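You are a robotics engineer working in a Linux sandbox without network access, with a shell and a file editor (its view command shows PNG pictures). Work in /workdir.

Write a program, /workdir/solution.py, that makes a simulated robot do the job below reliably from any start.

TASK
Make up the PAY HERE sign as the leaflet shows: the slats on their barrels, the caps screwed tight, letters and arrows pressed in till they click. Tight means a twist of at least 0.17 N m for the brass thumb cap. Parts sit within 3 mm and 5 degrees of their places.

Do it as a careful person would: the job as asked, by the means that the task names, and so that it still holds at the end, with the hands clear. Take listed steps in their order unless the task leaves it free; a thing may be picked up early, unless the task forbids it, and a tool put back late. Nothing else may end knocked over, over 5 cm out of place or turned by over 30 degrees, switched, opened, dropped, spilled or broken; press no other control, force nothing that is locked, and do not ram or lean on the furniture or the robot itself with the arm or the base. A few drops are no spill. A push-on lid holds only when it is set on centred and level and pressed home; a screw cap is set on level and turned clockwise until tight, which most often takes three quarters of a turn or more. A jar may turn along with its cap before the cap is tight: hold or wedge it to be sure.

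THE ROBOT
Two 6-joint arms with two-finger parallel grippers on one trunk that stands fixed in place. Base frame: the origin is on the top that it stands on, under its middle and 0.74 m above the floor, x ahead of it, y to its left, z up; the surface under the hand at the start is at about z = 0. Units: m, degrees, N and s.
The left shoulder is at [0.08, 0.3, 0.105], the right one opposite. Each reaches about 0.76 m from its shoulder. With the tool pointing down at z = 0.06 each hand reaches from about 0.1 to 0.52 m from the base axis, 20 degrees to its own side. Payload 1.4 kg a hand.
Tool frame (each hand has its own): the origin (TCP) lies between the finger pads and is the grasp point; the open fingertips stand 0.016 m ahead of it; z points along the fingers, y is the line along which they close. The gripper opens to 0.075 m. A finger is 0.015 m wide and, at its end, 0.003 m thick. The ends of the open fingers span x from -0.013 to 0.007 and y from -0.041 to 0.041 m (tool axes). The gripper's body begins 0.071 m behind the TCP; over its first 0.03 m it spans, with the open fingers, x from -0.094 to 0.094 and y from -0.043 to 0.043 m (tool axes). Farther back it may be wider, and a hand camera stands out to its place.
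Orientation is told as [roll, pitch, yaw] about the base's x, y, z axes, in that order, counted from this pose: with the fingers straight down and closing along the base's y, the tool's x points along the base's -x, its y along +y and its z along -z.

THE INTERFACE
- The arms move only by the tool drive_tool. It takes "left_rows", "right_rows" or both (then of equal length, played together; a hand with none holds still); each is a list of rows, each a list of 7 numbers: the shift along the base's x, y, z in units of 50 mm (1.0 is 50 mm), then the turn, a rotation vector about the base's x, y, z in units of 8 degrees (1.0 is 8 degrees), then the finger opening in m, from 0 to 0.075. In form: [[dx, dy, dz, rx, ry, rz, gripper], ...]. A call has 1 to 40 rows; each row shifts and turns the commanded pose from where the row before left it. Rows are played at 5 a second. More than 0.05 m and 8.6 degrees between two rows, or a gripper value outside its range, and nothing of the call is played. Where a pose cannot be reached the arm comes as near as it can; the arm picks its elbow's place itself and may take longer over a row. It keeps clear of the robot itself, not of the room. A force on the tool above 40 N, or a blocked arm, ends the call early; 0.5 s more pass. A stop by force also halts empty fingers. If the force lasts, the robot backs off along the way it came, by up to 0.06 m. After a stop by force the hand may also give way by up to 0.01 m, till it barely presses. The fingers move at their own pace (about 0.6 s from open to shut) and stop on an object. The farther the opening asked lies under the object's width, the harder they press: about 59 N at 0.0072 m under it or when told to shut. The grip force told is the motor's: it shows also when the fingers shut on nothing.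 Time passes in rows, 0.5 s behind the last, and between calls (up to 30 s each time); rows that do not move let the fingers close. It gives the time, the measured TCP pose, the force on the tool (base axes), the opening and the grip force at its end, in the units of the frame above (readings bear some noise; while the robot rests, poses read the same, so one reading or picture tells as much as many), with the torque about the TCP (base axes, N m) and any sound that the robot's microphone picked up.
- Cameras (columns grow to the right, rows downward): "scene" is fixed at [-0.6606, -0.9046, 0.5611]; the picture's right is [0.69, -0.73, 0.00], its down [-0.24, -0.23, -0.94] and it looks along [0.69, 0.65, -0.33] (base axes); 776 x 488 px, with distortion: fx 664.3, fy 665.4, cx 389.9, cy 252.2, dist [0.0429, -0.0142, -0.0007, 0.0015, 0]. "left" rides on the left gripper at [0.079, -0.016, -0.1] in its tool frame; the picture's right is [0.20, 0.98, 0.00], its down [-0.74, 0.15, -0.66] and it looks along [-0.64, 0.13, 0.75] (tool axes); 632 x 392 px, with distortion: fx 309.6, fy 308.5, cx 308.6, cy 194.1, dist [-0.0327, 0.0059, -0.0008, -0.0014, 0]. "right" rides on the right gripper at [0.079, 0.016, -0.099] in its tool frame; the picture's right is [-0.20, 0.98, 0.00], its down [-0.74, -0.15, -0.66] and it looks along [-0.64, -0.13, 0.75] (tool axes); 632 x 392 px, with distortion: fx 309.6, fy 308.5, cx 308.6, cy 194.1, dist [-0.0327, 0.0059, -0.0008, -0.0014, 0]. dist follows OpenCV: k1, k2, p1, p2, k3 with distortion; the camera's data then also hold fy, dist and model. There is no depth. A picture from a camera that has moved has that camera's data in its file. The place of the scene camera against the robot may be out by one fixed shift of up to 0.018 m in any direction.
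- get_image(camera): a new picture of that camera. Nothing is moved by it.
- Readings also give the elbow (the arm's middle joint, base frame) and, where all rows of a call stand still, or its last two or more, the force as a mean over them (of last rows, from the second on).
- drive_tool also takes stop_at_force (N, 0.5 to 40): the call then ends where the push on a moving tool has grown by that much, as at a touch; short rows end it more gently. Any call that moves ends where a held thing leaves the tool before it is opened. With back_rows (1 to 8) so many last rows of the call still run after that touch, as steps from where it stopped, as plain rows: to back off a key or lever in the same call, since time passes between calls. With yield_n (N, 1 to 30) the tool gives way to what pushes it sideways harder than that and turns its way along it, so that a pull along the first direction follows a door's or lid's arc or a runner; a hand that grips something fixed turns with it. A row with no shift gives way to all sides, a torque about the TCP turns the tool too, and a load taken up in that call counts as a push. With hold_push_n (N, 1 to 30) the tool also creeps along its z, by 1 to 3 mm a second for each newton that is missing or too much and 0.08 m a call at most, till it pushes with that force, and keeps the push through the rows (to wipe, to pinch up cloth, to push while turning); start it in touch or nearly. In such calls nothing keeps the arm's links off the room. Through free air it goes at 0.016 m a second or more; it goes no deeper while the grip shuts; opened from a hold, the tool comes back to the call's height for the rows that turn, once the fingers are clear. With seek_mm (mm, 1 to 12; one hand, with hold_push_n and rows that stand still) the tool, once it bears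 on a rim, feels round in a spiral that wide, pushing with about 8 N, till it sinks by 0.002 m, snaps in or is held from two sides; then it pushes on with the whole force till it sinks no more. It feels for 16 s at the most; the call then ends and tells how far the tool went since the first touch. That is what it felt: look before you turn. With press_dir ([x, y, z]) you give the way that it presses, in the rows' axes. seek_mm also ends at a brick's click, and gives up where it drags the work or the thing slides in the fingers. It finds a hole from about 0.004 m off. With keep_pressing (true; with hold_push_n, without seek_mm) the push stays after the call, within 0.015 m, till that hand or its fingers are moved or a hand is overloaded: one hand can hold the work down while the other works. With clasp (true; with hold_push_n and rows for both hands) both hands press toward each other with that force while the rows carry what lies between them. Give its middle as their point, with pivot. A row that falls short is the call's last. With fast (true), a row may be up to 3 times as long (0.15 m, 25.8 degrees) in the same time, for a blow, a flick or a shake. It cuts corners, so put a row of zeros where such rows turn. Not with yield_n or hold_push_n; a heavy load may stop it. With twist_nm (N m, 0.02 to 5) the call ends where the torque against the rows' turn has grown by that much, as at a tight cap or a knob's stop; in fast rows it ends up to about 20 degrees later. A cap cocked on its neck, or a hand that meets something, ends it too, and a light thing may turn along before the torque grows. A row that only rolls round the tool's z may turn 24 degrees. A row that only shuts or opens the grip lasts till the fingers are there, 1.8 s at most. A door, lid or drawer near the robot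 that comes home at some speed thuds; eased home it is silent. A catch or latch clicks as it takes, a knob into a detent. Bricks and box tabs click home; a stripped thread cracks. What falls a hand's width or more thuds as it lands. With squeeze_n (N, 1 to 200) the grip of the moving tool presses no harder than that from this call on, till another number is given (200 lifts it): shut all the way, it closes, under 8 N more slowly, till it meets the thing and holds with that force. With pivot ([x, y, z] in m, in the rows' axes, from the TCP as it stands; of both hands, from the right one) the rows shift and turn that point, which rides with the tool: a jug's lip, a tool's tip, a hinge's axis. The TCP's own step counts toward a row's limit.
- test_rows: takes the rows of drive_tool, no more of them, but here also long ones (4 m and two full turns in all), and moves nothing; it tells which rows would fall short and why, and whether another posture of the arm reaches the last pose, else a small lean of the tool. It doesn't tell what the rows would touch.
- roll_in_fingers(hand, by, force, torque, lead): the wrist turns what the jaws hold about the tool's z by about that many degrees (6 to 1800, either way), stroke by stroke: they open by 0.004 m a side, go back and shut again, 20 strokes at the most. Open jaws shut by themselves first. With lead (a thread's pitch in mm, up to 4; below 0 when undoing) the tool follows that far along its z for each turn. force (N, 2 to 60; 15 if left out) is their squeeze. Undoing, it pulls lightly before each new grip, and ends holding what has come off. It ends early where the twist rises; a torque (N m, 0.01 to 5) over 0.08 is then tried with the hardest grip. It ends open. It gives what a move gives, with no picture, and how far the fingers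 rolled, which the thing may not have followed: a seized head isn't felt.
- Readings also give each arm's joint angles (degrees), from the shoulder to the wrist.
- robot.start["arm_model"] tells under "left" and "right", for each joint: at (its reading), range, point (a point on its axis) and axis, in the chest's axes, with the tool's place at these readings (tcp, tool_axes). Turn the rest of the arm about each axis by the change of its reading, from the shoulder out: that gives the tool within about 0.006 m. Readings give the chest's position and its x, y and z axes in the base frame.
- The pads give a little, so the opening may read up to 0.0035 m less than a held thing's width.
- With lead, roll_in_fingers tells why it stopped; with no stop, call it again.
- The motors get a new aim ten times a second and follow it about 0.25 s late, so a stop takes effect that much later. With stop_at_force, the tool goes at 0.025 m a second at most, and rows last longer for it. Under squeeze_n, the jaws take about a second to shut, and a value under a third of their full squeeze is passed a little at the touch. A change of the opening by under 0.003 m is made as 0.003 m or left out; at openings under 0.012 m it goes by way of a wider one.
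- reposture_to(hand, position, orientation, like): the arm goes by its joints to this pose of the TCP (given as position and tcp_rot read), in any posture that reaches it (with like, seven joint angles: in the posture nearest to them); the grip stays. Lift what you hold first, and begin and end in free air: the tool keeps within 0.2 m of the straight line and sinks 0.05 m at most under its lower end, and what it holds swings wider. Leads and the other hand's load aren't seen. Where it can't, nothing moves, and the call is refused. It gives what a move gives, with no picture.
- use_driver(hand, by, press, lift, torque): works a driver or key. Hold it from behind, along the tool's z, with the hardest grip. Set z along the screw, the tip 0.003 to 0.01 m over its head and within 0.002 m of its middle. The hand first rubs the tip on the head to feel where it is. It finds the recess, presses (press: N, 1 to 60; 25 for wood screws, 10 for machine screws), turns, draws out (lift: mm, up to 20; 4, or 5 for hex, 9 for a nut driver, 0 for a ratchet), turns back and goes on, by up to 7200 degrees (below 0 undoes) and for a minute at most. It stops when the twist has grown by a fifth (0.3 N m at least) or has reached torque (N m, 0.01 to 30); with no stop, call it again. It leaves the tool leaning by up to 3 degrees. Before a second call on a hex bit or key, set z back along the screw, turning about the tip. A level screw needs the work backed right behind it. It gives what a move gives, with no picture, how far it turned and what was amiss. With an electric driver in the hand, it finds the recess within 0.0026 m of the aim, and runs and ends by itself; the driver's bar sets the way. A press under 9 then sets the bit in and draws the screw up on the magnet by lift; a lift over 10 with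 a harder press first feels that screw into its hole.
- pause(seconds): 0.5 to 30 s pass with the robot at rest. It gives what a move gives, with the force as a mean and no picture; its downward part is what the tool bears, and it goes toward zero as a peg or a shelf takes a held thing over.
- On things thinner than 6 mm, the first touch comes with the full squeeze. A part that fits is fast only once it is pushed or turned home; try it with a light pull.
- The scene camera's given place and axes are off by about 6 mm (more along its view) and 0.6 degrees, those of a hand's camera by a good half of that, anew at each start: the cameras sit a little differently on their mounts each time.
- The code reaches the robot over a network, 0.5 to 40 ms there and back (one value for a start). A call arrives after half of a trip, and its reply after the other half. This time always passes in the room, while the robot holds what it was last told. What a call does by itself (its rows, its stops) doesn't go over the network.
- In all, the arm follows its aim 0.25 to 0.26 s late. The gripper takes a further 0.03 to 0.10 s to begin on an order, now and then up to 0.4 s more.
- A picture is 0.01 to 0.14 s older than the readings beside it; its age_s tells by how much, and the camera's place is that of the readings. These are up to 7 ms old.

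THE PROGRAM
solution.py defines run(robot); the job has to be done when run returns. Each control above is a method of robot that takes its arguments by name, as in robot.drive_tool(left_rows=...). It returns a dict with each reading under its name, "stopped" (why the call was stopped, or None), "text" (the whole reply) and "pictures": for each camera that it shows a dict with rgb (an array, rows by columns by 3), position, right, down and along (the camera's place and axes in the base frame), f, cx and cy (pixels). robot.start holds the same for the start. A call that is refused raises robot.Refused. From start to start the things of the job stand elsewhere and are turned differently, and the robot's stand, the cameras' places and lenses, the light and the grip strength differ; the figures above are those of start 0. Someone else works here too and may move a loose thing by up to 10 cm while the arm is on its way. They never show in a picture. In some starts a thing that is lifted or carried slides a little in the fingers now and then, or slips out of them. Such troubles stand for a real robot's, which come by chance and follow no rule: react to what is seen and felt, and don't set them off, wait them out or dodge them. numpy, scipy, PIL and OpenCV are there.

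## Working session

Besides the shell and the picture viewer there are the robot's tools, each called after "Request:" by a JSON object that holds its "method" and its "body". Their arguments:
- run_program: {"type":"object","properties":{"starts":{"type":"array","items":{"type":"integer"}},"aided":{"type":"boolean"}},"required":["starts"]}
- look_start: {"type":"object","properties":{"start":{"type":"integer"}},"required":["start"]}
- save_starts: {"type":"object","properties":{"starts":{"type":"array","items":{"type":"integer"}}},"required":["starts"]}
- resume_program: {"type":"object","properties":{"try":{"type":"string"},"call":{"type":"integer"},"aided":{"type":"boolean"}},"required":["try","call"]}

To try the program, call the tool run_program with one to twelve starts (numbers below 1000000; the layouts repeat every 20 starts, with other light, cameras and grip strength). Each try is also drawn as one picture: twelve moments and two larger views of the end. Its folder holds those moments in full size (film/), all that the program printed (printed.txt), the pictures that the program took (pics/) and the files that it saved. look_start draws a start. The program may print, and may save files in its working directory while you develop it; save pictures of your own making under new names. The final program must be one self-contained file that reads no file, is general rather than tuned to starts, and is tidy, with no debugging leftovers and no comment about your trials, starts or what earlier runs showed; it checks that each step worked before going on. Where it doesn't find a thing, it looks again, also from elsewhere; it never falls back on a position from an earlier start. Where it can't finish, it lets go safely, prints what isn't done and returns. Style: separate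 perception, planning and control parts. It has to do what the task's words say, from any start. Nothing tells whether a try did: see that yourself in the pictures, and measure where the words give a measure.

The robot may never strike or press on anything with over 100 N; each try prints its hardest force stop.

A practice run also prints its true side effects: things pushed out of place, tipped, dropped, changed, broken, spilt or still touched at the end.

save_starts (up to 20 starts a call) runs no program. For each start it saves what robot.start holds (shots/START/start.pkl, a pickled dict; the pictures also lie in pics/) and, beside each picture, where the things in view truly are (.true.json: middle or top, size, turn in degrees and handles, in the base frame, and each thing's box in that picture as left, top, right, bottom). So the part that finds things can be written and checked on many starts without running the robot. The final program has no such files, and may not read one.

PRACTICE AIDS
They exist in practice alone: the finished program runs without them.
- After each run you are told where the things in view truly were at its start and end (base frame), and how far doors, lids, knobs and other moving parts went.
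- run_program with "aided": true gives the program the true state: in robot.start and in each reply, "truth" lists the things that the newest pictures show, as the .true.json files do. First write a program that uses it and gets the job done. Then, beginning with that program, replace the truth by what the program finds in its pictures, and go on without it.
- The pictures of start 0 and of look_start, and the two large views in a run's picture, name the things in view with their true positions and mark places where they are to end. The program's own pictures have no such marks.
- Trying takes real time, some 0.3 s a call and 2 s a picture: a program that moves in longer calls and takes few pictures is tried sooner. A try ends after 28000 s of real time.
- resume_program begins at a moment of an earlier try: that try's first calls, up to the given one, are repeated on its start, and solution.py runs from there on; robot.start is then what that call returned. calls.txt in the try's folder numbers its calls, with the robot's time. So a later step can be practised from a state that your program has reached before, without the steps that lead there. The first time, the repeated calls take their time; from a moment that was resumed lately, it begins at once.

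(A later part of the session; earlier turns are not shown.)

```bash
cd /workdir; cat src/45_estimator.py; cat src/50_finding.py | head -200
```

```text
# =====================================================================
# Perception: where the hands, the plate and the slats truly are
#
# The readings come from the motors and are off by some degrees. A Kalman
# filter learns each arm's errors from pictures of the plate and the slats.
# =====================================================================

OFFSETS, PLAY, SAG, MOUNT, STAND, DRIFT = slice(0, 6), 6, slice(7, 10), slice(10, 16), slice(16, 22), slice(22, 28)
ARM_SPREAD = np.r_[np.array([0.6, 0.7, 0.5, 2.5, 1.5, 2.2, 0.06, 0.2, 0.1, 0.3]) * DEG, spread(1.8, 3.6, 0.35, 0.35),
                   np.array([10, 3, 2.5]) * MM, np.array([0.4, 1.0, 0.1]) * DEG, spread(0.5, 0.5, 0.15, 0.15)]
USUAL_PLAY = 0.12 * DEG
LANDMARKS = ("plate",) + SLATS


class Estimator:
    def __init__(self):
        size = len(ARM_SPREAD)
        self.errors = {hand: np.zeros(size) for hand in HANDS}
        self.poses = {}
        self.place = {hand: slice(i * size, (i + 1) * size) for i, hand in enumerate(HANDS)}
        self.place.update({name: slice(2 * size + 6 * i, 2 * size + 6 * i + 6) for i, name in enumerate(LANDMARKS)})
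        self.P = np.diag(np.r_[ARM_SPREAD, ARM_SPREAD, np.zeros(6 * len(LANDMARKS))] ** 2)
        self.last_q = {}

    @staticmethod
    def _joint_errors(q, lag, errors):
        result = np.zeros(q.shape) + errors[OFFSETS]
        result[..., 0] -= (USUAL_PLAY + errors[PLAY]) * lag
        result[..., 1:4] += errors[SAG] * (np.sin(np.cumsum(q[..., 1:4], axis=-1) - (0, ELBOW_BEND, 0)) - (0, 1, 0))
        return result

    @staticmethod
    def _stand(hand, errors):
        return pose(None, BASE[hand]) @ step(errors[STAND]) @ pose(None, -BASE[hand])

    def tool(self, hand, q, lag, errors=None):
        """The true pose of the tool at the joint readings q."""
        errors = self.errors[hand] if errors is None else errors
        return self._stand(hand, errors) @ forward(hand, q + self._joint_errors(q, lag, errors)) @ step(errors[DRIFT])

    def joints(self, hand, T, lag=0.0):
        """The joint readings at which the tool truly has the pose T, or an array of poses."""
        errors = self.errors[hand]
        q = inverse(hand, inv(self._stand(hand, errors)) @ T @ inv(step(errors[DRIFT])), 8 * DEG)
        return q - self._joint_errors(q - errors[OFFSETS], lag, errors)

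    def limits(self, hand):
        """The least and the greatest joint readings; a joint that reads too little meets its stop sooner."""
        offsets = self.errors[hand][OFFSETS]
        return np.maximum(JOINT_LOW, JOINT_LOW + 1 * DEG - offsets), np.minimum(JOINT_HIGH, JOINT_HIGH - 1 * DEG - offsets)

    def mount(self, hand, errors=None):
        return CAMERA_MOUNT[hand] @ step((self.errors[hand] if errors is None else errors)[MOUNT])

    def camera(self, view, errors=None):
        return self.tool(view.hand, view.q, view.lag, errors) @ self.mount(view.hand, errors)

    def refresh(self, view):
        view.camera, view.mount = self.camera(view), self.mount(view.hand)

    def admit(self, view):
        """Takes up a new picture: what the model leaves unexplained fades with the way gone."""
        way = norm(view.q - self.last_q.get(view.hand, view.q))
        self.last_q[view.hand] = view.q
        kept = 0.85 * np.exp(-way / (25 * DEG))
        drift = np.arange(len(self.P))[self.place[view.hand]][DRIFT]
        self.errors[view.hand][DRIFT] *= kept
        self.P[drift] *= kept
        self.P[:, drift] *= kept
        self.P[drift, drift] += (1 - kept ** 2) * ARM_SPREAD[DRIFT] ** 2
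        self.refresh(view)

    def put(self, name, T, sigma):
        """Sets a landmark anew."""
        self.poses[name] = T
        self.P[self.place[name]] = self.P[:, self.place[name]] = 0
        self.loosen([name], sigma)

    def loosen(self, names, sigma):
        """Allows for these landmarks having moved, all as one."""
        share = np.zeros((len(self.P), 6))
        for name in names:
            share[self.place[name]] = adjoint(inv(self.poses[name]) @ self.poses[names[0]]) * sigma
        self.P += share @ share.T

    def unsettle(self, hand, sigma):
        """Allows for the hand being further off than the model of its errors explains."""
        drift = np.arange(len(self.P))[self.place[hand]][DRIFT]
        self.P[drift, drift] += sigma ** 2

    def _predict(self, view, name):
        """A landmark's pose in the camera (the fingers', for name None) and its derivative by the state."""
        H = np.zeros((6, len(self.P)))
        arm = H[:, self.place[view.hand]]
        if name is None:
            X = inv(self.mount(view.hand))
            arm[:, MOUNT] = -adjoint(inv(X))
            return X, H
        camera = self.camera(view)
        X = inv(camera) @ self.poses[name]
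        for k, nudge in enumerate(np.eye(len(ARM_SPREAD)) * 1e-6):
            D = inv(camera) @ self.camera(view, self.errors[view.hand] + nudge)
            arm[:, k] = np.array([*D[:3, 3], D[2, 1], D[0, 2], D[1, 0]]) / 1e-6
        H = -adjoint(inv(X)) @ H
        H[:, self.place[name]] = np.eye(6)
        return X, H

    def expect(self, view, name):
        """The expected pose in the camera, with its covariance."""
        X, H = self._predict(view, name)
        return X, H @ self.P @ H.T + np.eye(6) * 1e-10

    def surprise(self, view, name, fit):
        X, covariance = self.expect(view, name)
        miss = fit.weight @ difference(fit.X, X) + fit.misfit
        return float(miss @ np.linalg.solve(fit.weight @ covariance @ fit.weight.T + np.eye(6), miss))

    def observe(self, view, name, fit):
        taken = np.zeros(len(self.P))
        for _ in range(2):
            X, H = self._predict(view, name)
            H = fit.weight @ H
            gain = self.P @ H.T @ np.linalg.inv(H @ self.P @ H.T + np.eye(6))
            change = gain @ (H @ taken - fit.weight @ difference(fit.X, X) - fit.misfit) - taken
            taken += change
            for hand in HANDS:
                self.errors[hand] += change[self.place[hand]]
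            for mark in self.poses:
                self.poses[mark] = self.poses[mark] @ step(change[self.place[mark]])
        rest = np.eye(len(self.P)) - gain @ H
        self.P = rest @ self.P @ rest.T + gain @ gain.T
        self.refresh(view)


# =====================================================================
# Perception: finding things without knowing where they are
# =====================================================================

def disc(diameter):
    size = int(diameter) // 2 * 2 + 1
    return cv2.getStructuringElement(cv2.MORPH_ELLIPSE, (size, size))


@dataclass
class Grid:
    """A level raster; rows run along x and columns along y."""
    corner: np.ndarray
    shape: tuple
    pace: float

    def points(self, z):
        cells = np.moveaxis(np.indices(self.shape), 0, -1) * self.pace + self.corner
        return np.dstack([cells, np.full(self.shape, z)])

    def cells(self, points):
        return np.round((np.asarray(points)[..., :2] - self.corner) / self.pace).astype(int)

    def value(self, image, points):
        cells = np.clip(self.cells(points), 0, np.array(self.shape) - 1)
        return image[cells[..., 0], cells[..., 1]]

    def hull(self, points, margin=0.0):
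        """The mask of the cells under the points' hull."""
        mask = np.zeros(self.shape, np.uint8)
        outline = cv2.convexHull(self.cells(points)[:, ::-1].astype(np.int32))
        cv2.fillConvexPoly(mask, outline, 1)
        cv2.polylines(mask, [outline], True, 1, int(2 * margin / self.pace) + 1)
        return mask > 0


BENCH = Grid(np.array([-0.15, -0.9]), (240, 450), 0.004)
FINE = Grid(BENCH.corner, (480, 900), 0.002)


def steep(view, points):
    """Which points the camera looks down on, from not too far."""
    sight = view.camera[:3, 3] - points
    return (sight[..., 2] > 0.5 * norm(sight)) & (norm(sight) < 0.55)


def from_above(view, image, grid, z, cover):
    """The image laid out on the grid at the height z, and where it is known."""
    points = grid.points(z)
    inside = apply(inv(view.camera), points)
    return view.sample(image, view.project(inside)), view.shows(cover, inside) & steep(view, points)


def table_colour(views):
    """The commonest pale colour ahead of the robot."""
    ahead = Grid(np.array([0.1, -0.5]), (40, 100), 0.01)
    colours = np.vstack([colour[known] for colour, known in (
        from_above(view, view.rgb, ahead, 0, view.cover(grow=6)) for view in views)]).astype(np.float32) + 1
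    pale = colours[colours.max(axis=1) < 1.45 * colours.min(axis=1)]
    return np.median(pale[pale[:, 1] > 0.7 * np.percentile(pale[:, 1], 75)], axis=0)


def dark_spots(view, cover, z):
    """Where on a top at the height z there are small black discs."""
    red = view.colours(0.7)[..., 0]
    around = cv2.morphologyEx(red, cv2.MORPH_OPEN, disc(3))
    around = cv2.morphologyEx(around, cv2.MORPH_CLOSE, disc(np.clip(4.5 / (view.camera[2, 3] - z), 11, 41)))
    dark = ((red < 0.62 * around) & (around > 0.35)).astype(np.uint8)
    _, _, stats, centres = cv2.connectedComponentsWithStats(dark)
    width, height, area = stats[1:, 2:].T
    good = (area >= 4) & (area > 0.5 * width * height) & (width < 2.5 * height) & (height < 2.5 * width)
    if not good.any():
        return np.zeros((0, 2))
    points = view.ground(centres[1:][good], z)
    return points[steep(view, points) & view.shows(cover, apply(inv(view.camera), points)), :2]


def slat_guesses(slat, spots, count=3):
    """Poses that lay the slat's holes on the most spots, each as x, y, yaw and scale."""
    holes = np.vstack([peg_holes(slat), [(-STUD_X, 0), (STUD_X, 0)]]) @ (1, 1j)
    spots = spots[:90] @ (1, 1j)
    a, b = np.triu_indices(len(holes), 1)
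    i, j = np.nonzero(np.abs(np.abs(spots[:, None] - spots) - 0.11) < 0.06)
    factor = (spots[j] - spots[i])[:, None] / (holes[b] - holes[a])
    pair, model = np.nonzero(np.abs(np.abs(factor) - 1) < 0.08)
    factor = factor[pair, model]
    origin = spots[i[pair]] - factor * holes[a[model]]
    if not len(origin):
        return []
    laid = origin[:, None] + factor[:, None] * holes
    miss, nearest = cKDTree(np.c_[spots.real, spots.imag]).query(np.dstack([laid.real, laid.imag]),
                                                                 distance_upper_bound=0.003)
    merit = np.clip(1 - (miss / 0.004) ** 2, 0, 1).sum(axis=1)
    guesses = []
    while len(guesses) < count and merit.max() > 4.2:
        best = np.argmax(merit)
        met = np.isfinite(miss[best])
        turned, middle = np.polyfit(holes[met], spots[nearest[best, met]], 1)
        guesses.append((middle.real, middle.imag, np.angle(turned), abs(turned)))
        merit[(np.abs(origin - middle) < 0.01) & (np.abs(factor - turned) < 0.2)] = merit[best] = 0
    return guesses


def find_slat(view, slat, heights):
    """The slat's fit in this picture, found by the pattern of its holes at about one of these heights."""
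    eye, cover = view.camera[:3, 3], view.cover()
    for z in heights:
        for x, y, yaw, scale in slat_guesses(slat, dark_spots(view, cover, z)):
            T = flat(*(eye + (np.array([x, y, z]) - eye) / scale), yaw)
            fit = fit_edges(view, functools.partial(model_edges, slat), inv(view.camera) @ T, spread(5, 10, 4, 3), cover,
                            (4, 3, 2, 1.5, 1.5))
            if fit and fit.found > 0.7 and fit.shown > 0.3:
                return fit
    return None


def plate_guess(views):
    """The rough pose of the biggest green patch; its far side is the top, unless the marks show on the near one."""
    votes = np.zeros(BENCH.shape)
    for view in views:
        colour, known = from_above(view, view.colours(1.5), BENCH, PLATE_SIZE[2], view.cover())
        green = (colour[..., 1] > 1.25 * colour[..., 0]) & (colour[..., 1] > 0.2)
        votes += known * np.where(green, 1, -0.6)
    patch = cv2.morphologyEx((votes > 0).astype(np.uint8), cv2.MORPH_OPEN, np.ones((2, 2), np.uint8))
    count, labels, stats, _ = cv2.connectedComponentsWithStats(cv2.morphologyEx(patch, cv2.MORPH_CLOSE, disc(5)))
    if count < 2:
        return None
    points = BENCH.points(0)[labels == 1 + np.argmax(stats[1:, cv2.CC_STAT_AREA])][:, :2]
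    middle, size, angle = cv2.minAreaRect(points.astype(np.float32))
    if abs(max(size) - PLATE_SIZE[0]) > 0.04 or abs(min(size) - PLATE_SIZE[1]) > 0.04:
        return None
    yaw = (angle * DEG + (np.pi / 2 if size[0] < size[1] else 0)) % np.pi
    near, far = (flat(*middle, PLATE_SIZE[2], yaw - turned) for turned in (0, np.pi))
    marks = [sum(best_match(view, lambda eye: PLATE_MARKS, inv(view.camera) @ jiggled(T, 0.008, 0.001), view.cover())[1] ** 3
                 for view in views) for T in (near, far)]
    return near if marks[0] > 1.5 * marks[1] else far


def slid_match(view, edges, T, cover, reach=0.115, pace=0.0012):
    """Slides a flat model about from the pose T; the best score of its edges in the picture, and the pose with it."""
    span, half = int(reach / pace), np.abs(edges.points[:, :2]).max(axis=0) + reach + 2 * pace
    grid = Grid(-half, tuple((2 * half / pace).astype(int) + 1), pace)
    score, levels = np.zeros((2 * span + 1, 2 * span + 1), np.float32), np.round(edges.points[:, 2] / 0.004)
    for layer in (edges[levels == level] for level in np.unique(levels)):
        points = apply(T, grid.points(layer.points[:, 2].mean()))
        inside = apply(inv(view.camera), points)
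        known = view.shows(cover, inside) & steep(view, points)
        slopes = np.gradient(view.sample(view.colours(0.8), view.project(inside)), axis=(0, 1))
        for (i, j), outward, mix in zip(grid.cells(layer.points), np.float32(layer.outward), np.float32(layer.mix)):
            window = np.s_[i - span:i + span + 1, j - span:j + span + 1]
            if known[window].any():
                slope = slopes[0][window] * outward[0] + slopes[1][window] * outward[1]
                change = slope @ mix if mix.any() else 0.3 * np.abs(slope) @ np.ones(3, np.float32)
                score += known[window] * (np.clip(np.tanh(25 * change), -0.3, 1) - 0.25)
    return float(score.max()), T @ flat(*(np.array(np.unravel_index(np.argmax(score), score.shape)) - span) * pace, 0)


def leaflet_pose(grey):
    """Where the leaflet stands, told by its foot: a long dark line between the table and the paler paper."""
    along = np.linspace(-0.5, 0.5, 40) * (LEAFLET_WIDTH - 0.02)
    ends = [(x, side * (LEAFLET_WIDTH / 2 + inward), -np.sign(inward) / 12) for x in (0.012, 0.02, 0.028)
            for side in (-1, 1) for inward in (-0.02, -0.012, 0.016, 0.024)]
    pattern = np.array([(x, y, weight / 40) for y in along for x, weight in ((-0.016, 0.6), (-0.004, -2), (0.012, 1.4))] + ends)
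    middles = Grid(np.array([0.35, -0.4]), (90, 200), BENCH.pace).points(0)[..., :2].reshape(-1, 2)
    best = (0.15, None)
    for yaw in np.arange(-12, 12.1, 1) * DEG:
        score = BENCH.value(grey, middles[:, None] + pattern[:, :2] @ rz(yaw)[:2, :2].T) @ pattern[:, 2]
        if score.max() > best[0]:
            best = (score.max(), flat(*middles[np.argmax(score)], 0, yaw))
    return best[1]


def leaflet_edges(eye):
    """The leaflet's two sides: of its flat foot if seen from outside, else of its leaning sheet."""
    sides = []
    for side in (-1, 1):
        corner = np.array([0, side * LEAFLET_WIDTH / 2, 0])
        way = (1, 0, 0) if (eye - corner)[1] * side > 0 else (np.sin(LEAFLET_LEAN), 0, np.cos(LEAFLET_LEAN))
        sides.append(line_edges(corner, corner + 0.1 * np.array(way), (0, side, 0), 0.004, LIGHT_FALLS))
    return Edges.join(sides)


def centred_leaflet(views, T):
    """The leaflet's pose, shifted along its foot till its sides meet the pictures'."""
    shifts = np.arange(-0.02, 0.0201, 0.001)
    scores = np.zeros(len(shifts))
    for view in views:
        cover = view.cover()
        for k, shift in enumerate(shifts):
            X = inv(view.camera) @ T @ flat(0, shift, 0)
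            edges = leaflet_edges(inv(X)[:3, 3])
            seen = view.shows(cover, apply(X, edges.points))
            scores[k] += np.sum(seen * np.tanh(view.change(*view.trace(edges, X), edges.mix) / 5))
    return T @ flat(0, shifts[np.argmax(np.convolve(scores, np.ones(3), "same"))], 0)


def fixed_heights(views, flat_things):
    """The height map of what stands on the bench and is no part: boxes, leaflet, letter holder and the robot's feet."""
    total, seen, brown = np.zeros(BENCH.shape), np.zeros(BENCH.shape), np.ones(BENCH.shape, bool)
    for view in views:
```

```bash
cd /workdir; cat src/50_finding.py | tail -n +201
```

```text
        colour, known = from_above(view, view.colours(1.0), BENCH, 0, view.cover(grow=6))
        total, seen = total + known * colour[..., 1], seen + known
        brown &= ~known | (colour[..., 0] > 1.3 * colour[..., 2])
    taken = np.any([BENCH.hull(points, 0.016) for points in flat_things], axis=0)
    brown = cv2.morphologyEx((brown & (seen > 0) & ~taken).astype(np.uint8), cv2.MORPH_CLOSE, disc(3))
    count, labels = cv2.connectedComponents(cv2.morphologyEx(brown, cv2.MORPH_OPEN, np.ones((2, 2), np.uint8)))
    spots = np.vstack([dark_spots(view, view.cover(), PEGBOARD_HEIGHT) for view in views])
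    holes = np.bincount(BENCH.value(labels, spots), minlength=count)
    cells = BENCH.points(0)
    heights = np.zeros(BENCH.shape)
    for label in range(1, count):
        patch = cells[labels == label][:, :2].astype(np.float32)
        area = len(patch) * BENCH.pace ** 2
        if holes[label] > 12 and 0.02 < area < 0.05:
            heights[BENCH.hull(cv2.boxPoints(cv2.minAreaRect(patch)))] = PEGBOARD_HEIGHT
        elif area > 0.003:
            heights[BENCH.hull(patch) if area < 0.07 else labels == label] = BOX_HEIGHT
    grey = np.where((seen > 0) & ~taken & (heights == 0), total / np.maximum(seen, 1), 1.0)
    leaflet = leaflet_pose(np.clip(grey, 0.55, 1.4))
    cells = FINE.points(0)
    heights = BENCH.value(heights, cells).astype(np.float32)
    if leaflet is not None:
        behind, aside, _ = np.moveaxis(apply(inv(centred_leaflet(views, leaflet)), cells), -1, 0)
        under = (behind > -0.004) & (np.abs(aside) < LEAFLET_WIDTH / 2 + 0.001)
        heights[under] = np.minimum(0.02 + behind[under] / np.tan(LEAFLET_LEAN), 0.35)
    for hand in HANDS:
        offset = cells - BASE[hand]
        heights[(np.abs(offset[..., 0]) < 0.04) & (np.abs(offset[..., 1]) < 0.105)] = 0.004
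        heights[norm(offset[..., :2]) < 0.045] = 0.16
    heights[norm(cells[..., :2]) < 0.056] = 0.04
    heights[(cells[..., 0] < 0) & (np.abs(cells[..., 1]) < 0.03)] = 0.06
    return heights


def part_tint(colour, kind):
    """How much each pixel has the colour of this kind of part."""
    red, green, blue = np.moveaxis(colour, -1, 0) + 0.03
    if kind in BRASS:
        return (np.minimum(red, green) - blue) / (green + blue)
    return (red - green) / (red + green) if kind == "arrow" else blue / 2


def part_seeds(view, mask):
    """Points where the picture has a small white, red or brass patch within the mask, each with the kinds it may be."""
    colour = view.colours(1.0)
    per_metre = view.focal[0] / max(view.camera[2, 3] - 0.02, 0.1)
    white = tuple(kind for kind in LETTERS if kind != "arrow")
    seeds = []
    for kinds, width, least, contrast in ((white, 0.022, 0.8, 0.085), (("arrow",), 0.045, 0.6, 0.1), (BRASS, 0.042, 0.6, 0.11)):
        tint = part_tint(colour, kinds[0])
        size = int(width * per_metre)
        patches = cv2.morphologyEx(tint, cv2.MORPH_TOPHAT, np.ones((size, size), np.uint8)) > contrast
        patches &= mask & (tint > {white: 0.5, ("arrow",): 0.19, BRASS: 0.17}[kinds])
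        patches = cv2.morphologyEx(patches.astype(np.uint8), cv2.MORPH_OPEN, disc(0.0035 * per_metre))
        _, _, stats, centres = cv2.connectedComponentsWithStats(patches)
        centres = centres[1:][stats[1:, cv2.CC_STAT_AREA] > least * 1e-4 * per_metre ** 2]
        points = view.ground(centres, 0.016) if len(centres) else []
        seeds += [(point, kinds) for point in points if steep(view, point)]
    return seeds


STENCIL, STENCIL_YAWS = Grid(np.full(2, -0.030), (41, 41), 0.0015), np.arange(0, 360, 7.5) * DEG


@functools.lru_cache(maxsize=None)
def stencils(kind):
    """For each yaw, +1 inside the letter and -1 in a band around it."""
    fine = Grid(STENCIL.corner - 0.0005, (123, 123), 0.0005)
    result = []
    for yaw in STENCIL_YAWS:
        shape = np.zeros(fine.shape, np.uint8)
        cv2.fillPoly(shape, [fine.cells(ring @ rz(yaw)[:2, :2].T)[:, ::-1].astype(np.int32) for ring in OUTLINES[kind]], 1)
        signed = 2.0 * shape - cv2.dilate(shape, disc(17))
        result.append(cv2.resize(signed, STENCIL.shape, interpolation=cv2.INTER_AREA).ravel())
    return np.array(result, np.float32)


def letter_guesses(view, point, kinds, z, count=3):
    """The kinds, places and yaws whose stencils agree best with the picture round this point."""
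    patch = Grid(point[:2] + STENCIL.corner - 10 * STENCIL.pace, (61, 61), STENCIL.pace)
    tint = view.sample(part_tint(view.colours(0.8), kinds[0]), view.pixels(patch.points(z)))
    windows = np.lib.stride_tricks.sliding_window_view(tint, STENCIL.shape).reshape(21 * 21, -1).T
    guesses = []
    for kind in kinds:
        signed = stencils(kind)
        weight = np.abs(signed) / np.abs(signed).sum(axis=1, keepdims=True)
        centred = np.sign(signed) - np.sum(weight * np.sign(signed), axis=1, keepdims=True)
        variance = (weight @ windows ** 2 - (weight @ windows) ** 2 + 1e-4) * np.sum(weight * centred ** 2, axis=1)[:, None]
        agreement = (weight * centred) @ windows / np.sqrt(variance)
        for _ in range(2):
            turned, window = np.unravel_index(np.argmax(agreement), agreement.shape)
            middle = point[:2] + (np.array(divmod(window, 21)) - 10) * STENCIL.pace
            guesses.append((float(agreement.max()), kind, *middle, STENCIL_YAWS[turned]))
            agreement[np.abs(wrap(STENCIL_YAWS - STENCIL_YAWS[turned])) < 40 * DEG] = -1
    guesses.sort(reverse=True)
    return [guess[1:] for guess in guesses[:count] if guess[0] > max(0.5, guesses[0][0] - 0.12)]


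def stance_guesses(view, kind, pixel, floor, cover, count=5):
    """The poses, in any stance on a top of this height, whose edges agree best with the picture round this pixel."""
    per_mm = MM * view.focal[0] / norm(view.ground(pixel, floor + 0.015)[0] - view.camera[:3, 3])
    soft, matches = view.softened(1.2 * per_mm), []
    for stance in stances(kind):
        heights = apply(stance, corners(kind))[:, 2]
        x, y, _ = view.ground(pixel, floor + (heights.mean() + heights.max()) / 2)[0]
        for yaw in np.arange(0, 360, 12 if kind in LETTERS or overturn(stance) == 1 else 360) * DEG:
            poses = inv(view.camera) @ jiggled(flat(x, y, floor, yaw), 0.016, 0.002) @ stance
            matches.append(best_match(soft, functools.partial(toppled_edges, kind, stance[2, :3]), poses, cover, 4 / per_mm))
    return [view.camera @ X for X, _ in sorted(matches, key=lambda match: -match[1])[:count]]


def measure(view, kind, guess, cover, shift=0.003, give=1):
    """The pose and fit of a part that lies near the pose guess; give widens what is allowed in height and tilt."""
    on_slat = kind in BRASS and guess[2, 3] > PLATE_SIZE[2] + SLAT_TOP   # brass mirrors the wood
    edges_from = (functools.partial(toppled_edges, kind, guess[2, :3]) if overturn(guess) else
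                  functools.partial(outline_edges if on_slat else model_edges, kind))
    level = pose(guess[:3, :3].T, middle_of(kind))
    pace = max(1.3 * norm((guess - view.camera)[:3, 3]) / view.focal[0], shift / 10)
    yaws = np.arange(-6, 7, 3) * DEG if kind in LETTERS or overturn(guess) == 1 else (0,)
    start, _ = best_match(view, edges_from, inv(view.camera) @ jiggled(guess @ level, shift, pace, yaws) @ inv(level), cover)
    lever = adjoint(level) * spread(5, 0.6 * give, (2.6 if tilt_of(guess) > 8 * DEG else 0.7) * give ** 0.4, 8)
    fit = fit_edges(view, edges_from, start, lever @ lever.T, cover, (3, 2, 1.5) if give == 1 else (5, 3, 2, 1.5))
    return (view.camera @ fit.X, fit) if fit else (guess, None)


def underside_evidence(view, kind, T, cover):
    """How strongly the picture speaks for or against the pegs or the hole that would show in the pose T."""
    X = inv(view.camera) @ T
    edges = underside_edges(kind, inv(X)[:3, 3])
    edges = edges[view.shows(cover, apply(X, edges.points))]
    if len(edges) < 4:
        return 0.0
    pixels, normals = view.trace(edges, X)
    contrast = np.median(edge_search(view, pixels, normals, edges.mix, 1.5)[1]) / np.median(norm(view.sample(view.colours(2), pixels)))
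    return float(np.log(np.clip(contrast / (5.5 if kind in BRASS else 3), 0.4, 4))) * len(edges) / 20


def right_way_round(view, kind, T, cover):
    """The pose T, or the one with face and underside swapped if the picture speaks for that."""
    other = flipped(kind, T)
    if kind in ("P", "R", "barrel") or underside_evidence(view, kind, other, cover) < underside_evidence(view, kind, T, cover) + 0.15:
        return T
    log('    flipped', kind, tilt_of(other) / DEG, underside_evidence(view, kind, other, cover), underside_evidence(view, kind, T, cover))  #D
    return measure(view, kind, other, cover, give=5)[0]


def shows_brass(view, T, cover):
    """Whether the picture has brass round the point T rather than steel; None if it does not tell."""
    points = apply(T, at_height(np.vstack([(0, 0), circle(0.0015, 6), circle(0.003, 10)]), 0))
    inside = apply(inv(view.camera), points)
    if not np.all(view.shows(cover, inside) & steep(view, points) & (norm(inside) < 0.35)):
        return None
    tints = np.sort(part_tint(view.sample(view.colours(0.6), view.project(inside)), "cap"))
    log('    stud tint', tints[:3] * 100, norm(inside[0]))  #D
    return True if tints[1] > 0.21 else False if tints[1] < 0.05 else None


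def quality(fit):
    if fit is None:
        return 0.0
    return fit.found * min(1.0, 0.1 + fit.shown) - 0.3 * max(0.0, fit.scatter - 0.2) - min(0.1, 0.002 * fit.strain)


PAD_MIDDLE = pose(None, (0, 0, 0.011))


def in_fingers(view, kind, last, anchor, firm=True):
    """How a held part sits in the tool's axes, and whether it has slid from the pose anchor; None if it is not seen."""
    edges_from, cover, camera = functools.partial(outline_edges, kind), view.cover(grow=2), inv(view.mount)

    def fit_from(start, prior, sigma):
        lever = adjoint(inv(prior) @ PAD_MIDDLE) * np.r_[sigma[:3] * MM, sigma[3:] * DEG]
        return fit_edges(view, edges_from, camera @ start, lever @ lever.T, cover, (6, 4, 3, 2, 1.5), camera @ prior)

    def merit(fit):
        return fit.found - 0.003 * fit.strain if fit and fit.found > 0.5 else -1

    loose = np.array([3, 0.4, 3, 0.6, 6, 0.8] if firm else [3, 1.5, 3, 6, 6, 6])
    steady = fit_from(last, anchor, np.array([1, 0.4, 0.6, 0.6, 1.5 if kind in SLATS + LEANING else 0.7, 0.8]) if firm else loose)
    slid = None
    if merit(steady) < 0.88:
        swings = np.linspace(-1, 1, 13) * (9 if kind in SLATS else 24) * DEG
        slides = np.array([pose(ry(swing), (x * MM, 0, z * MM)) for x in range(-9, 10) for swing in swings for z in range(-6, 7, 2)])
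        start = inv(camera) @ best_match(view, edges_from, camera @ PAD_MIDDLE @ slides @ inv(PAD_MIDDLE) @ last, cover)[0]
        slid = fit_from(start, blend(start, last, 0.3), loose)
    log('    in_fingers', kind, *[f and (round(f.found, 2), round(f.strain)) for f in (steady, slid)], slid and mm(difference(PAD_MIDDLE, view.mount @ slid.X @ inv(last) @ PAD_MIDDLE)))  #D
    if merit(slid) > max(merit(steady) + 0.15, 0.6):
        return view.mount @ slid.X, True
    return (view.mount @ steady.X, False) if merit(steady) > 0.3 else None
```

```bash
cd /workdir; cat src/55_world.py
```

```text
# =====================================================================
# Perception: the state of the bench
# =====================================================================

@dataclass(eq=False)
class Slot:
    """A part's place in the finished sign, given in the axes of the plate or of a slat."""
    kind: str
    carrier: str
    offset: np.ndarray
    done: bool = False


@dataclass(eq=False)
class Part:
    kind: str
    pose: np.ndarray
    quality: float = 1.0

    @property
    def body(self):
        return apply(self.pose, corners(self.kind))


def sign_steps():
    """The places of the sign, step by step in the leaflet's order."""
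    return [[Slot("barrel", "plate", flat(*stud, BARREL_HEIGHT)) for stud in STUDS],
            [Slot(slat, "plate", flat(0, ROW_Y[slat], SLAT_TOP)) for slat in SLATS],
            [Slot("cap", "plate", flat(*stud, SLAT_TOP + CAP_HEIGHT)) for stud in STUDS],
            *([Slot(kind, slat, flat(letter_x(slat, i), 0, LETTER_BODY)) for i, kind in enumerate(ROWS[slat])]
              for slat in SLATS)]


SPOTS = Grid(np.array([-0.09, -0.81]), (28, 55), 0.03).points(0.01).reshape(-1, 3)
SPOTS = SPOTS[np.min([norm(SPOTS - base) for base in BASE.values()], axis=0) < 0.64]


def clearness(view, camera, cover):
    """How well each spot of the bench would show, from 0 to 1, if this view's camera had that pose."""
    inside = apply(inv(camera), SPOTS)
    free = (view.sample(cover, view.project(inside), cv2.INTER_NEAREST, HIDDEN) < HIDDEN) & (inside[:, 2] > 0.02)
    return free * (camera[2, 3] > 0.55 * norm(inside)) * np.clip((0.55 - norm(inside)) / 0.2, 0, 1)


class World:
    def __init__(self):
        self.estimator = Estimator()
        self.steps = sign_steps()
        self.slots = sum(self.steps, [])
        self.loose = []                     # small parts that lie about
        self.astray = set(LANDMARKS)        # landmarks that are in the fingers or have to be looked for
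        self.seen = set()                   # landmarks that the last picture showed
        self.mislaid = set()                # the kinds of which a part has been lost sight of
        self.doubt = np.ones(len(SPOTS))    # for each spot, how likely it hides something
        self.fixed = np.zeros(FINE.shape, np.float32)
        self.white, self.last_view = {}, {}

    # ----- what is where

    def place_of(self, slot):
        return self.estimator.poses[slot.carrier] @ slot.offset

    def landmarks(self):
        """The landmarks whose places are known; the plate counts even while it has to be looked at again."""
        return [name for name in self.estimator.poses if name == "plate" or name not in self.astray]

    def sign(self):
        """The landmarks that are one piece with the plate."""
        return ["plate"] + [slot.kind for slot in self.slots if slot.done and slot.kind in SLATS]

    def studs(self):
        return [apply(self.estimator.poses["plate"],
                      np.vstack([at_height(circle(STUD_RADIUS, 8, stud), z) for z in (0, STUD_LENGTH)]))
                for stud in STUDS if "plate" in self.estimator.poses]

    def fitted(self):
        """The small parts that are fast in their slots."""
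        return [Part(slot.kind, self.place_of(slot)) for slot in self.slots if slot.done and slot.kind not in SLATS]

    def bodies(self, without=None):
        """Clouds of points round everything that belongs to the job."""
        things = [Part(name, self.estimator.poses[name]) for name in self.landmarks() if not without or name != without.kind]
        return [part.body for part in things + self.loose + self.fitted() if part is not without] + self.studs()

    def heights(self, without=None):
        heights = self.fixed.copy()
        for body in self.bodies(without):
            area = FINE.hull(body)
            heights[area] = np.maximum(heights[area], body[:, 2].max())
        return heights

    def stock(self):
        """The parts that are known to lie about."""
        return self.loose + [Part(name, self.estimator.poses[name]) for name in self.landmarks() if name not in self.sign()]

    def missing(self):
        """The kinds of which too few have been found."""
        wanted = Counter(slot.kind for slot in self.slots if not slot.done)
        return set(wanted - Counter(part.kind for part in self.stock())) | (self.astray & {"plate"})

    def floor(self, x, y, without=None):
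        """The height of the top at this place, and whether it has holes for pegs."""
        floor = float(FINE.value(self.fixed, (x, y)))
        floor = floor if floor < PEGBOARD_HEIGHT + 0.001 else 0.0
        holed = floor > PEGBOARD_HEIGHT - 0.001
        for name in set(self.landmarks()) - {without}:
            T = self.estimator.poses[name]
            if np.all(np.abs(apply(inv(T), (x, y, 0))[:2]) < footprint(name).max(axis=0)) and T[2, 3] > floor:
                floor, holed = T[2, 3], name in SLATS
        return floor, holed

    def floors_behind(self, view, pixel):
        """The heights of the tops on which a part may lie that shows at this pixel."""
        return {round(self.floor(*view.ground(pixel, z)[0, :2] + aside)[0], 3)
                for z in (0.015, PLATE_SIZE[2] + SLAT_TOP + 0.012) for aside in circle(0.01, 4)}

    def rests(self, kind, x, y, yaw):
        """The poses in which a part commonly lies at this place."""
        floor, holed = self.floor(x, y, kind)
        poses = [stances(kind)[0]] + [flat(0, 0, HEIGHT[kind])] * (kind in LEANING) + [flat(0, 0, LETTER_BODY)] * (holed and kind in LETTERS)
        return [pose(rz(yaw) @ T[:3, :3], (x, y, floor + T[2, 3])) for T in poses]

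    def heights_in(self, slot, T):
        """How high a part with the pose T stands over its seat, at each of its holes or pegs."""
        points = [(-STUD_X, 0), (STUD_X, 0)] if slot.kind in SLATS else PEGS.get(slot.kind, [(0, 0)])
        return apply(inv(self.place_of(slot)) @ T, at_height(points, 0))[:, 2]

    def sits_in(self, slot, T):
        """Whether a part with the pose T has gone onto the studs or into the holes of this slot."""
        T_in_slot = inv(self.place_of(slot)) @ T
        order = {"H": 2, "barrel": 360, "cap": 360}.get(slot.kind, 1)
        return (norm(T_in_slot[:2, 3]) < 0.0035 and abs(wrap(yaw_of(T_in_slot) * order)) < order * 5 * DEG
                and tilt_of(T_in_slot) < 12 * DEG and np.all(np.abs(self.heights_in(slot, T)) < LEAD_IN[slot.kind] - 0.0015))

    def slot_under(self, part):
        """The open slot that this part has gone into, if any."""
        return next((slot for slot in self.slots if slot.kind == part.kind and not slot.done
                     and slot.carrier in self.sign() and self.sits_in(slot, part.pose)), None)

    # ----- changes

    def remove(self, part):
        if part.kind in LANDMARKS:
            self.astray.add(part.kind)
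        elif part in self.loose:
            self.loose.remove(part)

    def add(self, part):
        if part.kind in SLATS:
            self.estimator.put(part.kind, part.pose, spread(2, 2, 0.6, 1))
            self.astray.discard(part.kind)
        else:
            self.loose.append(part)

    def fill(self, slot, part):
        slot.done = True
        if part in self.loose:
            self.loose.remove(part)

    def mislay(self, part, where):
        """Notes that a thing has to be looked for, most likely near this point."""
        self.remove(part)
        self.mislaid.add(part.kind)
        self.doubt += 0.1 + 6 * np.exp(-0.5 * (norm(SPOTS[:, :2] - where[:2]) / 0.08) ** 2)

    # ----- plate and slats

    def set_out(self, views):
        """Learns the arms' errors and the whole bench from the first pictures."""
        estimator = self.estimator
        for hand in HANDS:
            self.white[hand] = table_colour([view for view in views if view.hand == hand])
        for view in views:
            view.white, self.last_view[view.hand] = self.white[view.hand], view
            estimator.admit(view)
            self.check_mount(view)
            for slat in SLATS:
                self.find_slat(view, slat, on_table=True)
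        self.find_plate(views)
        for view in views:
            estimator.admit(view)
            self.follow(view, set(self.landmarks()) & {"plate"}, ())
        self.fixed = fixed_heights(views, [Part(name, estimator.poses[name]).body for name in self.landmarks()])
        for view in views:
            self.spot_parts(view)

    def check_mount(self, view):
        X, covariance = self.estimator.expect(view, None)
        fit = fit_edges(view, functools.partial(finger_edges, opening=view.opening), X, covariance,
                        np.full(view.rgb.shape[:2], -1, np.float32), (10, 6, 3, 2, 1.5))
        if fit and fit.found > 0.88:
            self.estimator.observe(view, None, fit.weakened(3))

    def find_slat(self, view, slat, on_table=False):
        fit = find_slat(view, slat, SLAT_SIZE[2] + np.arange(1 if on_table else 3) * 0.025)
        if fit is None:
            return False
        if slat in self.astray or self.estimator.surprise(view, slat, fit) > 80:
            T = view.camera @ fit.X
            if on_table or T[2, 3] < SLAT_SIZE[2] + 0.004 and tilt_of(T) < 2 * DEG:
                self.estimator.put(slat, flat(*T[:2, 3], SLAT_SIZE[2], yaw_of(T)), spread(50, 0.1, 0.03, 10))
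            else:
                self.estimator.put(slat, T, spread(50, 20, 10, 10))
            self.astray.discard(slat)
        self.estimator.observe(view, slat, fit)
        return True

    def find_plate(self, views):
        """Finds the bare plate by its colour."""
        guess = plate_guess(views) if self.sign() == ["plate"] else None
        if guess is not None:
            self.estimator.put("plate", guess, spread(5, 0.1, 0.03, 1.5))
            self.astray.discard("plate")

    def edges_of(self, name, eye):
        """The edges of a landmark, with those of the letters on it."""
        letters = [model_edges(slot.kind, apply(inv(slot.offset), eye)).placed(slot.offset)[::3]
                   for slot in self.slots if slot.done and slot.carrier == name and slot.kind in LETTERS]
        return Edges.join([model_edges(name, eye)] + letters)

    def fit_landmark(self, view, name, held):
        """A landmark's fit near where it is expected; None if too little of it would show."""
        cover = view.cover(self.bodies(without=Part(name, None)) + list(held), grow=4)
        edges_from = functools.partial(self.edges_of, name)
        X, covariance = self.estimator.expect(view, name)
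        sure = np.sqrt(np.trace(covariance[:3, :3])) < 0.003
        fit = fit_edges(view, edges_from, X, covariance, cover, (4, 3, 2, 1.5) if sure else (8, 6, 4, 3, 2, 1.5))
        if fit and fit.soundness < 0.75 and name in SLATS:
            wide = fit_edges(view, edges_from, X, covariance + np.diag(spread(3, 1, 0.3, 0.8) ** 2), cover,
                             (10, 7, 4, 3, 2, 1.5))
            fit = wide if wide and wide.soundness > 0.8 and wide.crosswise.sum() > 14 else fit
        if fit and name == "plate":
            fit = fit.weakened(1.7)
        fit and log('  track', name, round(fit.found, 2), len(fit.met), 'x', int(fit.crosswise.sum()), len(fit.crosswise), 'sur', round(self.estimator.surprise(view, name, fit)))  #D
        fit and log_fit(view, name, fit.X)  #D
        return fit if fit and len(fit.met) >= 25 else None

    def follow(self, view, names, held):
        """Learns from the landmarks where they and the hand are. Tells whether the sign is where it was expected,
        or None if the picture leaves that open.

        The plate's dark, parallel edges are easily mistaken for one another, so only a slat may bring a surprise."""
        estimator, sign = self.estimator, self.sign()
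        pinned = missed = 0
        for name in sorted(names, key=lambda name: (name == "plate", name)):
            fit = self.fit_landmark(view, name, held)
            if fit is None:
                continue
            if name in SLATS and fit.soundness > 0.75 and fit.crosswise.sum() > 14:
                for _ in range(6):
                    if estimator.surprise(view, name, fit) > 30:
                        estimator.loosen(sign if name in sign else [name], spread(1.2, 0.1, 0.05, 0.3))
                        estimator.unsettle(view.hand, spread(0.8, 0.8, 0.25, 0.25))
            if fit.soundness > 0.6 and estimator.surprise(view, name, fit) < 45:
                estimator.observe(view, name, fit)
                self.seen.add(name)
                pinned += fit.crosswise.sum() * (name in sign)
            elif fit.soundness < 0.48:
                missed += len(fit.met) * (name in sign)
        return True if pinned >= 12 and pinned > missed / 4 else False if missed >= 45 else None

    def find_sign(self, view, held):
        """Looks for the sign round where it was, and moves it to where the picture shows it beyond doubt."""
        estimator, sign = self.estimator, self.sign()
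        poses, covariance = dict(estimator.poses), estimator.P.copy()
        edges = Edges.join([self.edges_of(name, np.array([0, 0, 1.0])).placed(inv(poses["plate"]) @ poses[name]) for name in sign])
        for yaws in ((0,), (-4.5, -3, -1.5, 1.5, 3, 4.5)):
            score, T = max((slid_match(view, edges, poses["plate"] @ pose(rz(yaw * DEG)), view.cover(held)) for yaw in yaws),
                           key=lambda match: match[0])
            log('  slid', round(score), mm(inv(poses["plate"]) @ T))  #D
            if score < 15:
                break
            estimator.poses.update({name: T @ inv(poses["plate"]) @ poses[name] for name in sign})
            estimator.loosen(sign, spread(3, 0, 0, 1))
            fits = [fit for name in sign[1:] or sign if (fit := self.fit_landmark(view, name, held))]
            if (fits and min(fit.soundness for fit in fits) > 0.7 and sum(fit.crosswise.sum() for fit in fits) > 16
                    and sum(fit.met.sum() - fit.crosswise.sum() for fit in fits) > 16):
                self.follow(view, sign, held)
                return True
            estimator.poses, estimator.P = dict(poses), covariance.copy()
        return False

    def track(self, view, held):
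        """Follows the landmarks, and looks for the sign if it is not where it was."""
        self.seen = set()
        shows = self.follow(view, self.landmarks(), held)
        if "plate" not in self.estimator.poses or shows is None and "plate" not in self.astray:
            return
        if shows or self.find_sign(view, held):
            self.astray.discard("plate")
        elif "plate" not in self.astray:
            self.mislay(Part("plate", None), self.estimator.poses["plate"][:3, 3])

    def take_in(self, view, held=()):
        """Takes up a new picture; held are clouds of points in the tool's axes."""
        view.white, self.last_view[view.hand] = self.white[view.hand], view
        self.estimator.admit(view)
        self.track(view, [apply(view.tool, points) for points in held])

    # ----- small parts

    def capped(self, view, slot):
        """Whether there is a cap on this slot's stud; None if the picture does not tell."""
        if not self.seen & set(self.sign()):
            return None
        return shows_brass(view, raised(self.place_of(slot), LEAD_IN["cap"] - CAP_HEIGHT), view.cover(grow=5))

    def find_again(self, view, part):
        """Measures a part anew and tells whether it lies as it did; if it is gone, notes what else the picture shows."""
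        if part.kind in SLATS:
            found = part.kind in self.seen or self.find_slat(view, part.kind)
            T = self.estimator.poses[part.kind]
        elif part.kind == "cap" and (slot := self.slot_under(part)):
            found = self.capped(view, slot) is not False
            T = raised(self.place_of(slot), self.heights_in(slot, part.pose)[0])
        else:
            T, found = self.measured(view, part)
        if not found:
            self.mislay(part, part.pose[:3, 3])
            self.spot_parts(view)
            return False
        T, before = likest(part.kind, T, part.pose), part.pose
        part.pose = T
        return gap(T, before) < 0.022 and angle_between(T, before) < 18 * DEG

    def measured(self, view, part):
        """The pose of a small part near where it was, and whether the picture bears it out."""
        cover = view.cover(self.bodies(without=part))
        T, fit = measure(view, part.kind, part.pose, cover, 0.005)
        log('    near', part.kind, fit and (round(fit.found, 2), round(fit.shown, 2), round(fit.strain)))  #D
        if not fit or fit.found < 0.8:
            pixel = view.pixels(apply(part.pose, middle_of(part.kind)))
            others = [measure(view, part.kind, part.pose, cover, 0.018, give=5), self.in_any_stance(view, part.kind, pixel, cover)]
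            log('    wider', *[(round(quality(f), 2), round(tilt_of(S) / DEG)) for S, f in others])  #D
            T, fit = max([(T, fit)] + [other for other in others if quality(other[1]) > max(0.6, quality(fit) + 0.06)],
                         key=lambda option: quality(option[1]))
        log('    measured', part.kind, fit and (round(fit.found, 2), round(fit.shown, 2), round(fit.strain)), mm(difference(part.pose, T)))  #D
        fit and log_fit(view, part.kind, fit.X)  #D
        found = fit is not None and fit.found > 0.6
        return right_way_round(view, part.kind, T, cover) if found else T, found

    def in_any_stance(self, view, kind, pixel, cover):
        """The best pose and fit of a part that shows at this pixel and may have toppled."""
        options = [measure(view, kind, guess, cover, give=give) for floor in self.floors_behind(view, pixel)
                   for guess in stance_guesses(view, kind, pixel, floor, cover) for give in (1, 5)]
        return max(options, key=lambda option: quality(option[1]))

    def guesses(self, view, point, kinds):
        """The kinds and poses of the parts that may show as the patch at this point."""
        pixel = view.pixels(point)
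        if kinds == BRASS:
            for kind in kinds:
                x, y, _ = view.ground(pixel, self.floor(*point[:2])[0] + 0.6 * HEIGHT[kind])[0]
                yield kind, self.rests(kind, x, y, 0.0)[0]
            return
        z = self.rests("E", *point[:2], 0)[-1][2, 3]
        for kind, x, y, yaw in letter_guesses(view, view.ground(pixel, z)[0], kinds, z):
            for T in self.rests(kind, x, y, yaw):
                yield kind, pose(T[:3, :3], view.ground(view.pixels(np.array([x, y, z])), T[2, 3])[0])

    def identify(self, view, point, kinds, cover, toppled):
        """The part that explains the patch at this point best, be it low on the bench or up on a slat of the sign.
        Parts of the kinds toppled may lie in any stance."""
        high = view.ground(view.pixels(point), PLATE_SIZE[2] + SLAT_TOP + 0.012)[0]
        points = [point] + [high] * bool(self.floor(*high[:2])[0] > SLAT_TOP)
        options = [(kind, *measure(view, kind, guess, cover, 0.006 if kind in BRASS else 0.003))
                   for point in points for kind, guess in self.guesses(view, point, kinds)]
        if all(quality(fit) < 0.9 for *_, fit in options):
            options += [(kind, *self.in_any_stance(view, kind, view.pixels(point), cover)) for kind in toppled & set(kinds)]
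        kind, T, fit = max(options, key=lambda option: quality(option[2]), default=(None, None, None))
        return Part(kind, right_way_round(view, kind, T, cover) if kind in toppled else T, quality(fit))

    def spot_caps(self, view):
        """Adds the caps that have come to sit on the studs of the sign, and returns all that do."""
        slots = [slot for slot in self.slots if slot.kind == "cap" and not slot.done and set(SLATS) < set(self.sign())]
        for slot in slots:
            if slot not in map(self.slot_under, self.loose) and self.capped(view, slot):
                self.add(Part("cap", raised(self.place_of(slot), THREAD_LENGTH)))
        return [part for part in self.loose if slots and self.slot_under(part) in slots]

    def spot_parts(self, view):
        """Adds the loose parts that this picture shows."""
        self.doubt *= 1 - 0.85 * clearness(view, view.camera, view.cover(grow=15))
        cover, placed = view.cover(self.studs()), self.fitted() + self.spot_caps(view)
        for point, kinds in part_seeds(view, view.cover([part.body for part in placed]) < 0):
            known = [part for part in self.loose if norm(part.pose[:2, 3] - point[:2]) < 0.022 and part.kind in kinds]
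            if FINE.value(self.fixed, point) > 0.03 or any(part.quality > 0.96 for part in known):
                continue
            part = self.identify(view, point, kinds, cover, self.missing() & self.mislaid)
            if part.quality < 0.66 or any(norm((other.pose - part.pose)[:3, 3]) < 0.02 for other in placed):
                continue
            rivals = [other for other in self.loose if gap(other.pose, part.pose) < 0.018 and other not in placed]
            if all(part.quality > other.quality for other in rivals):
                self.loose = [other for other in self.loose if other not in rivals] + [part]
```

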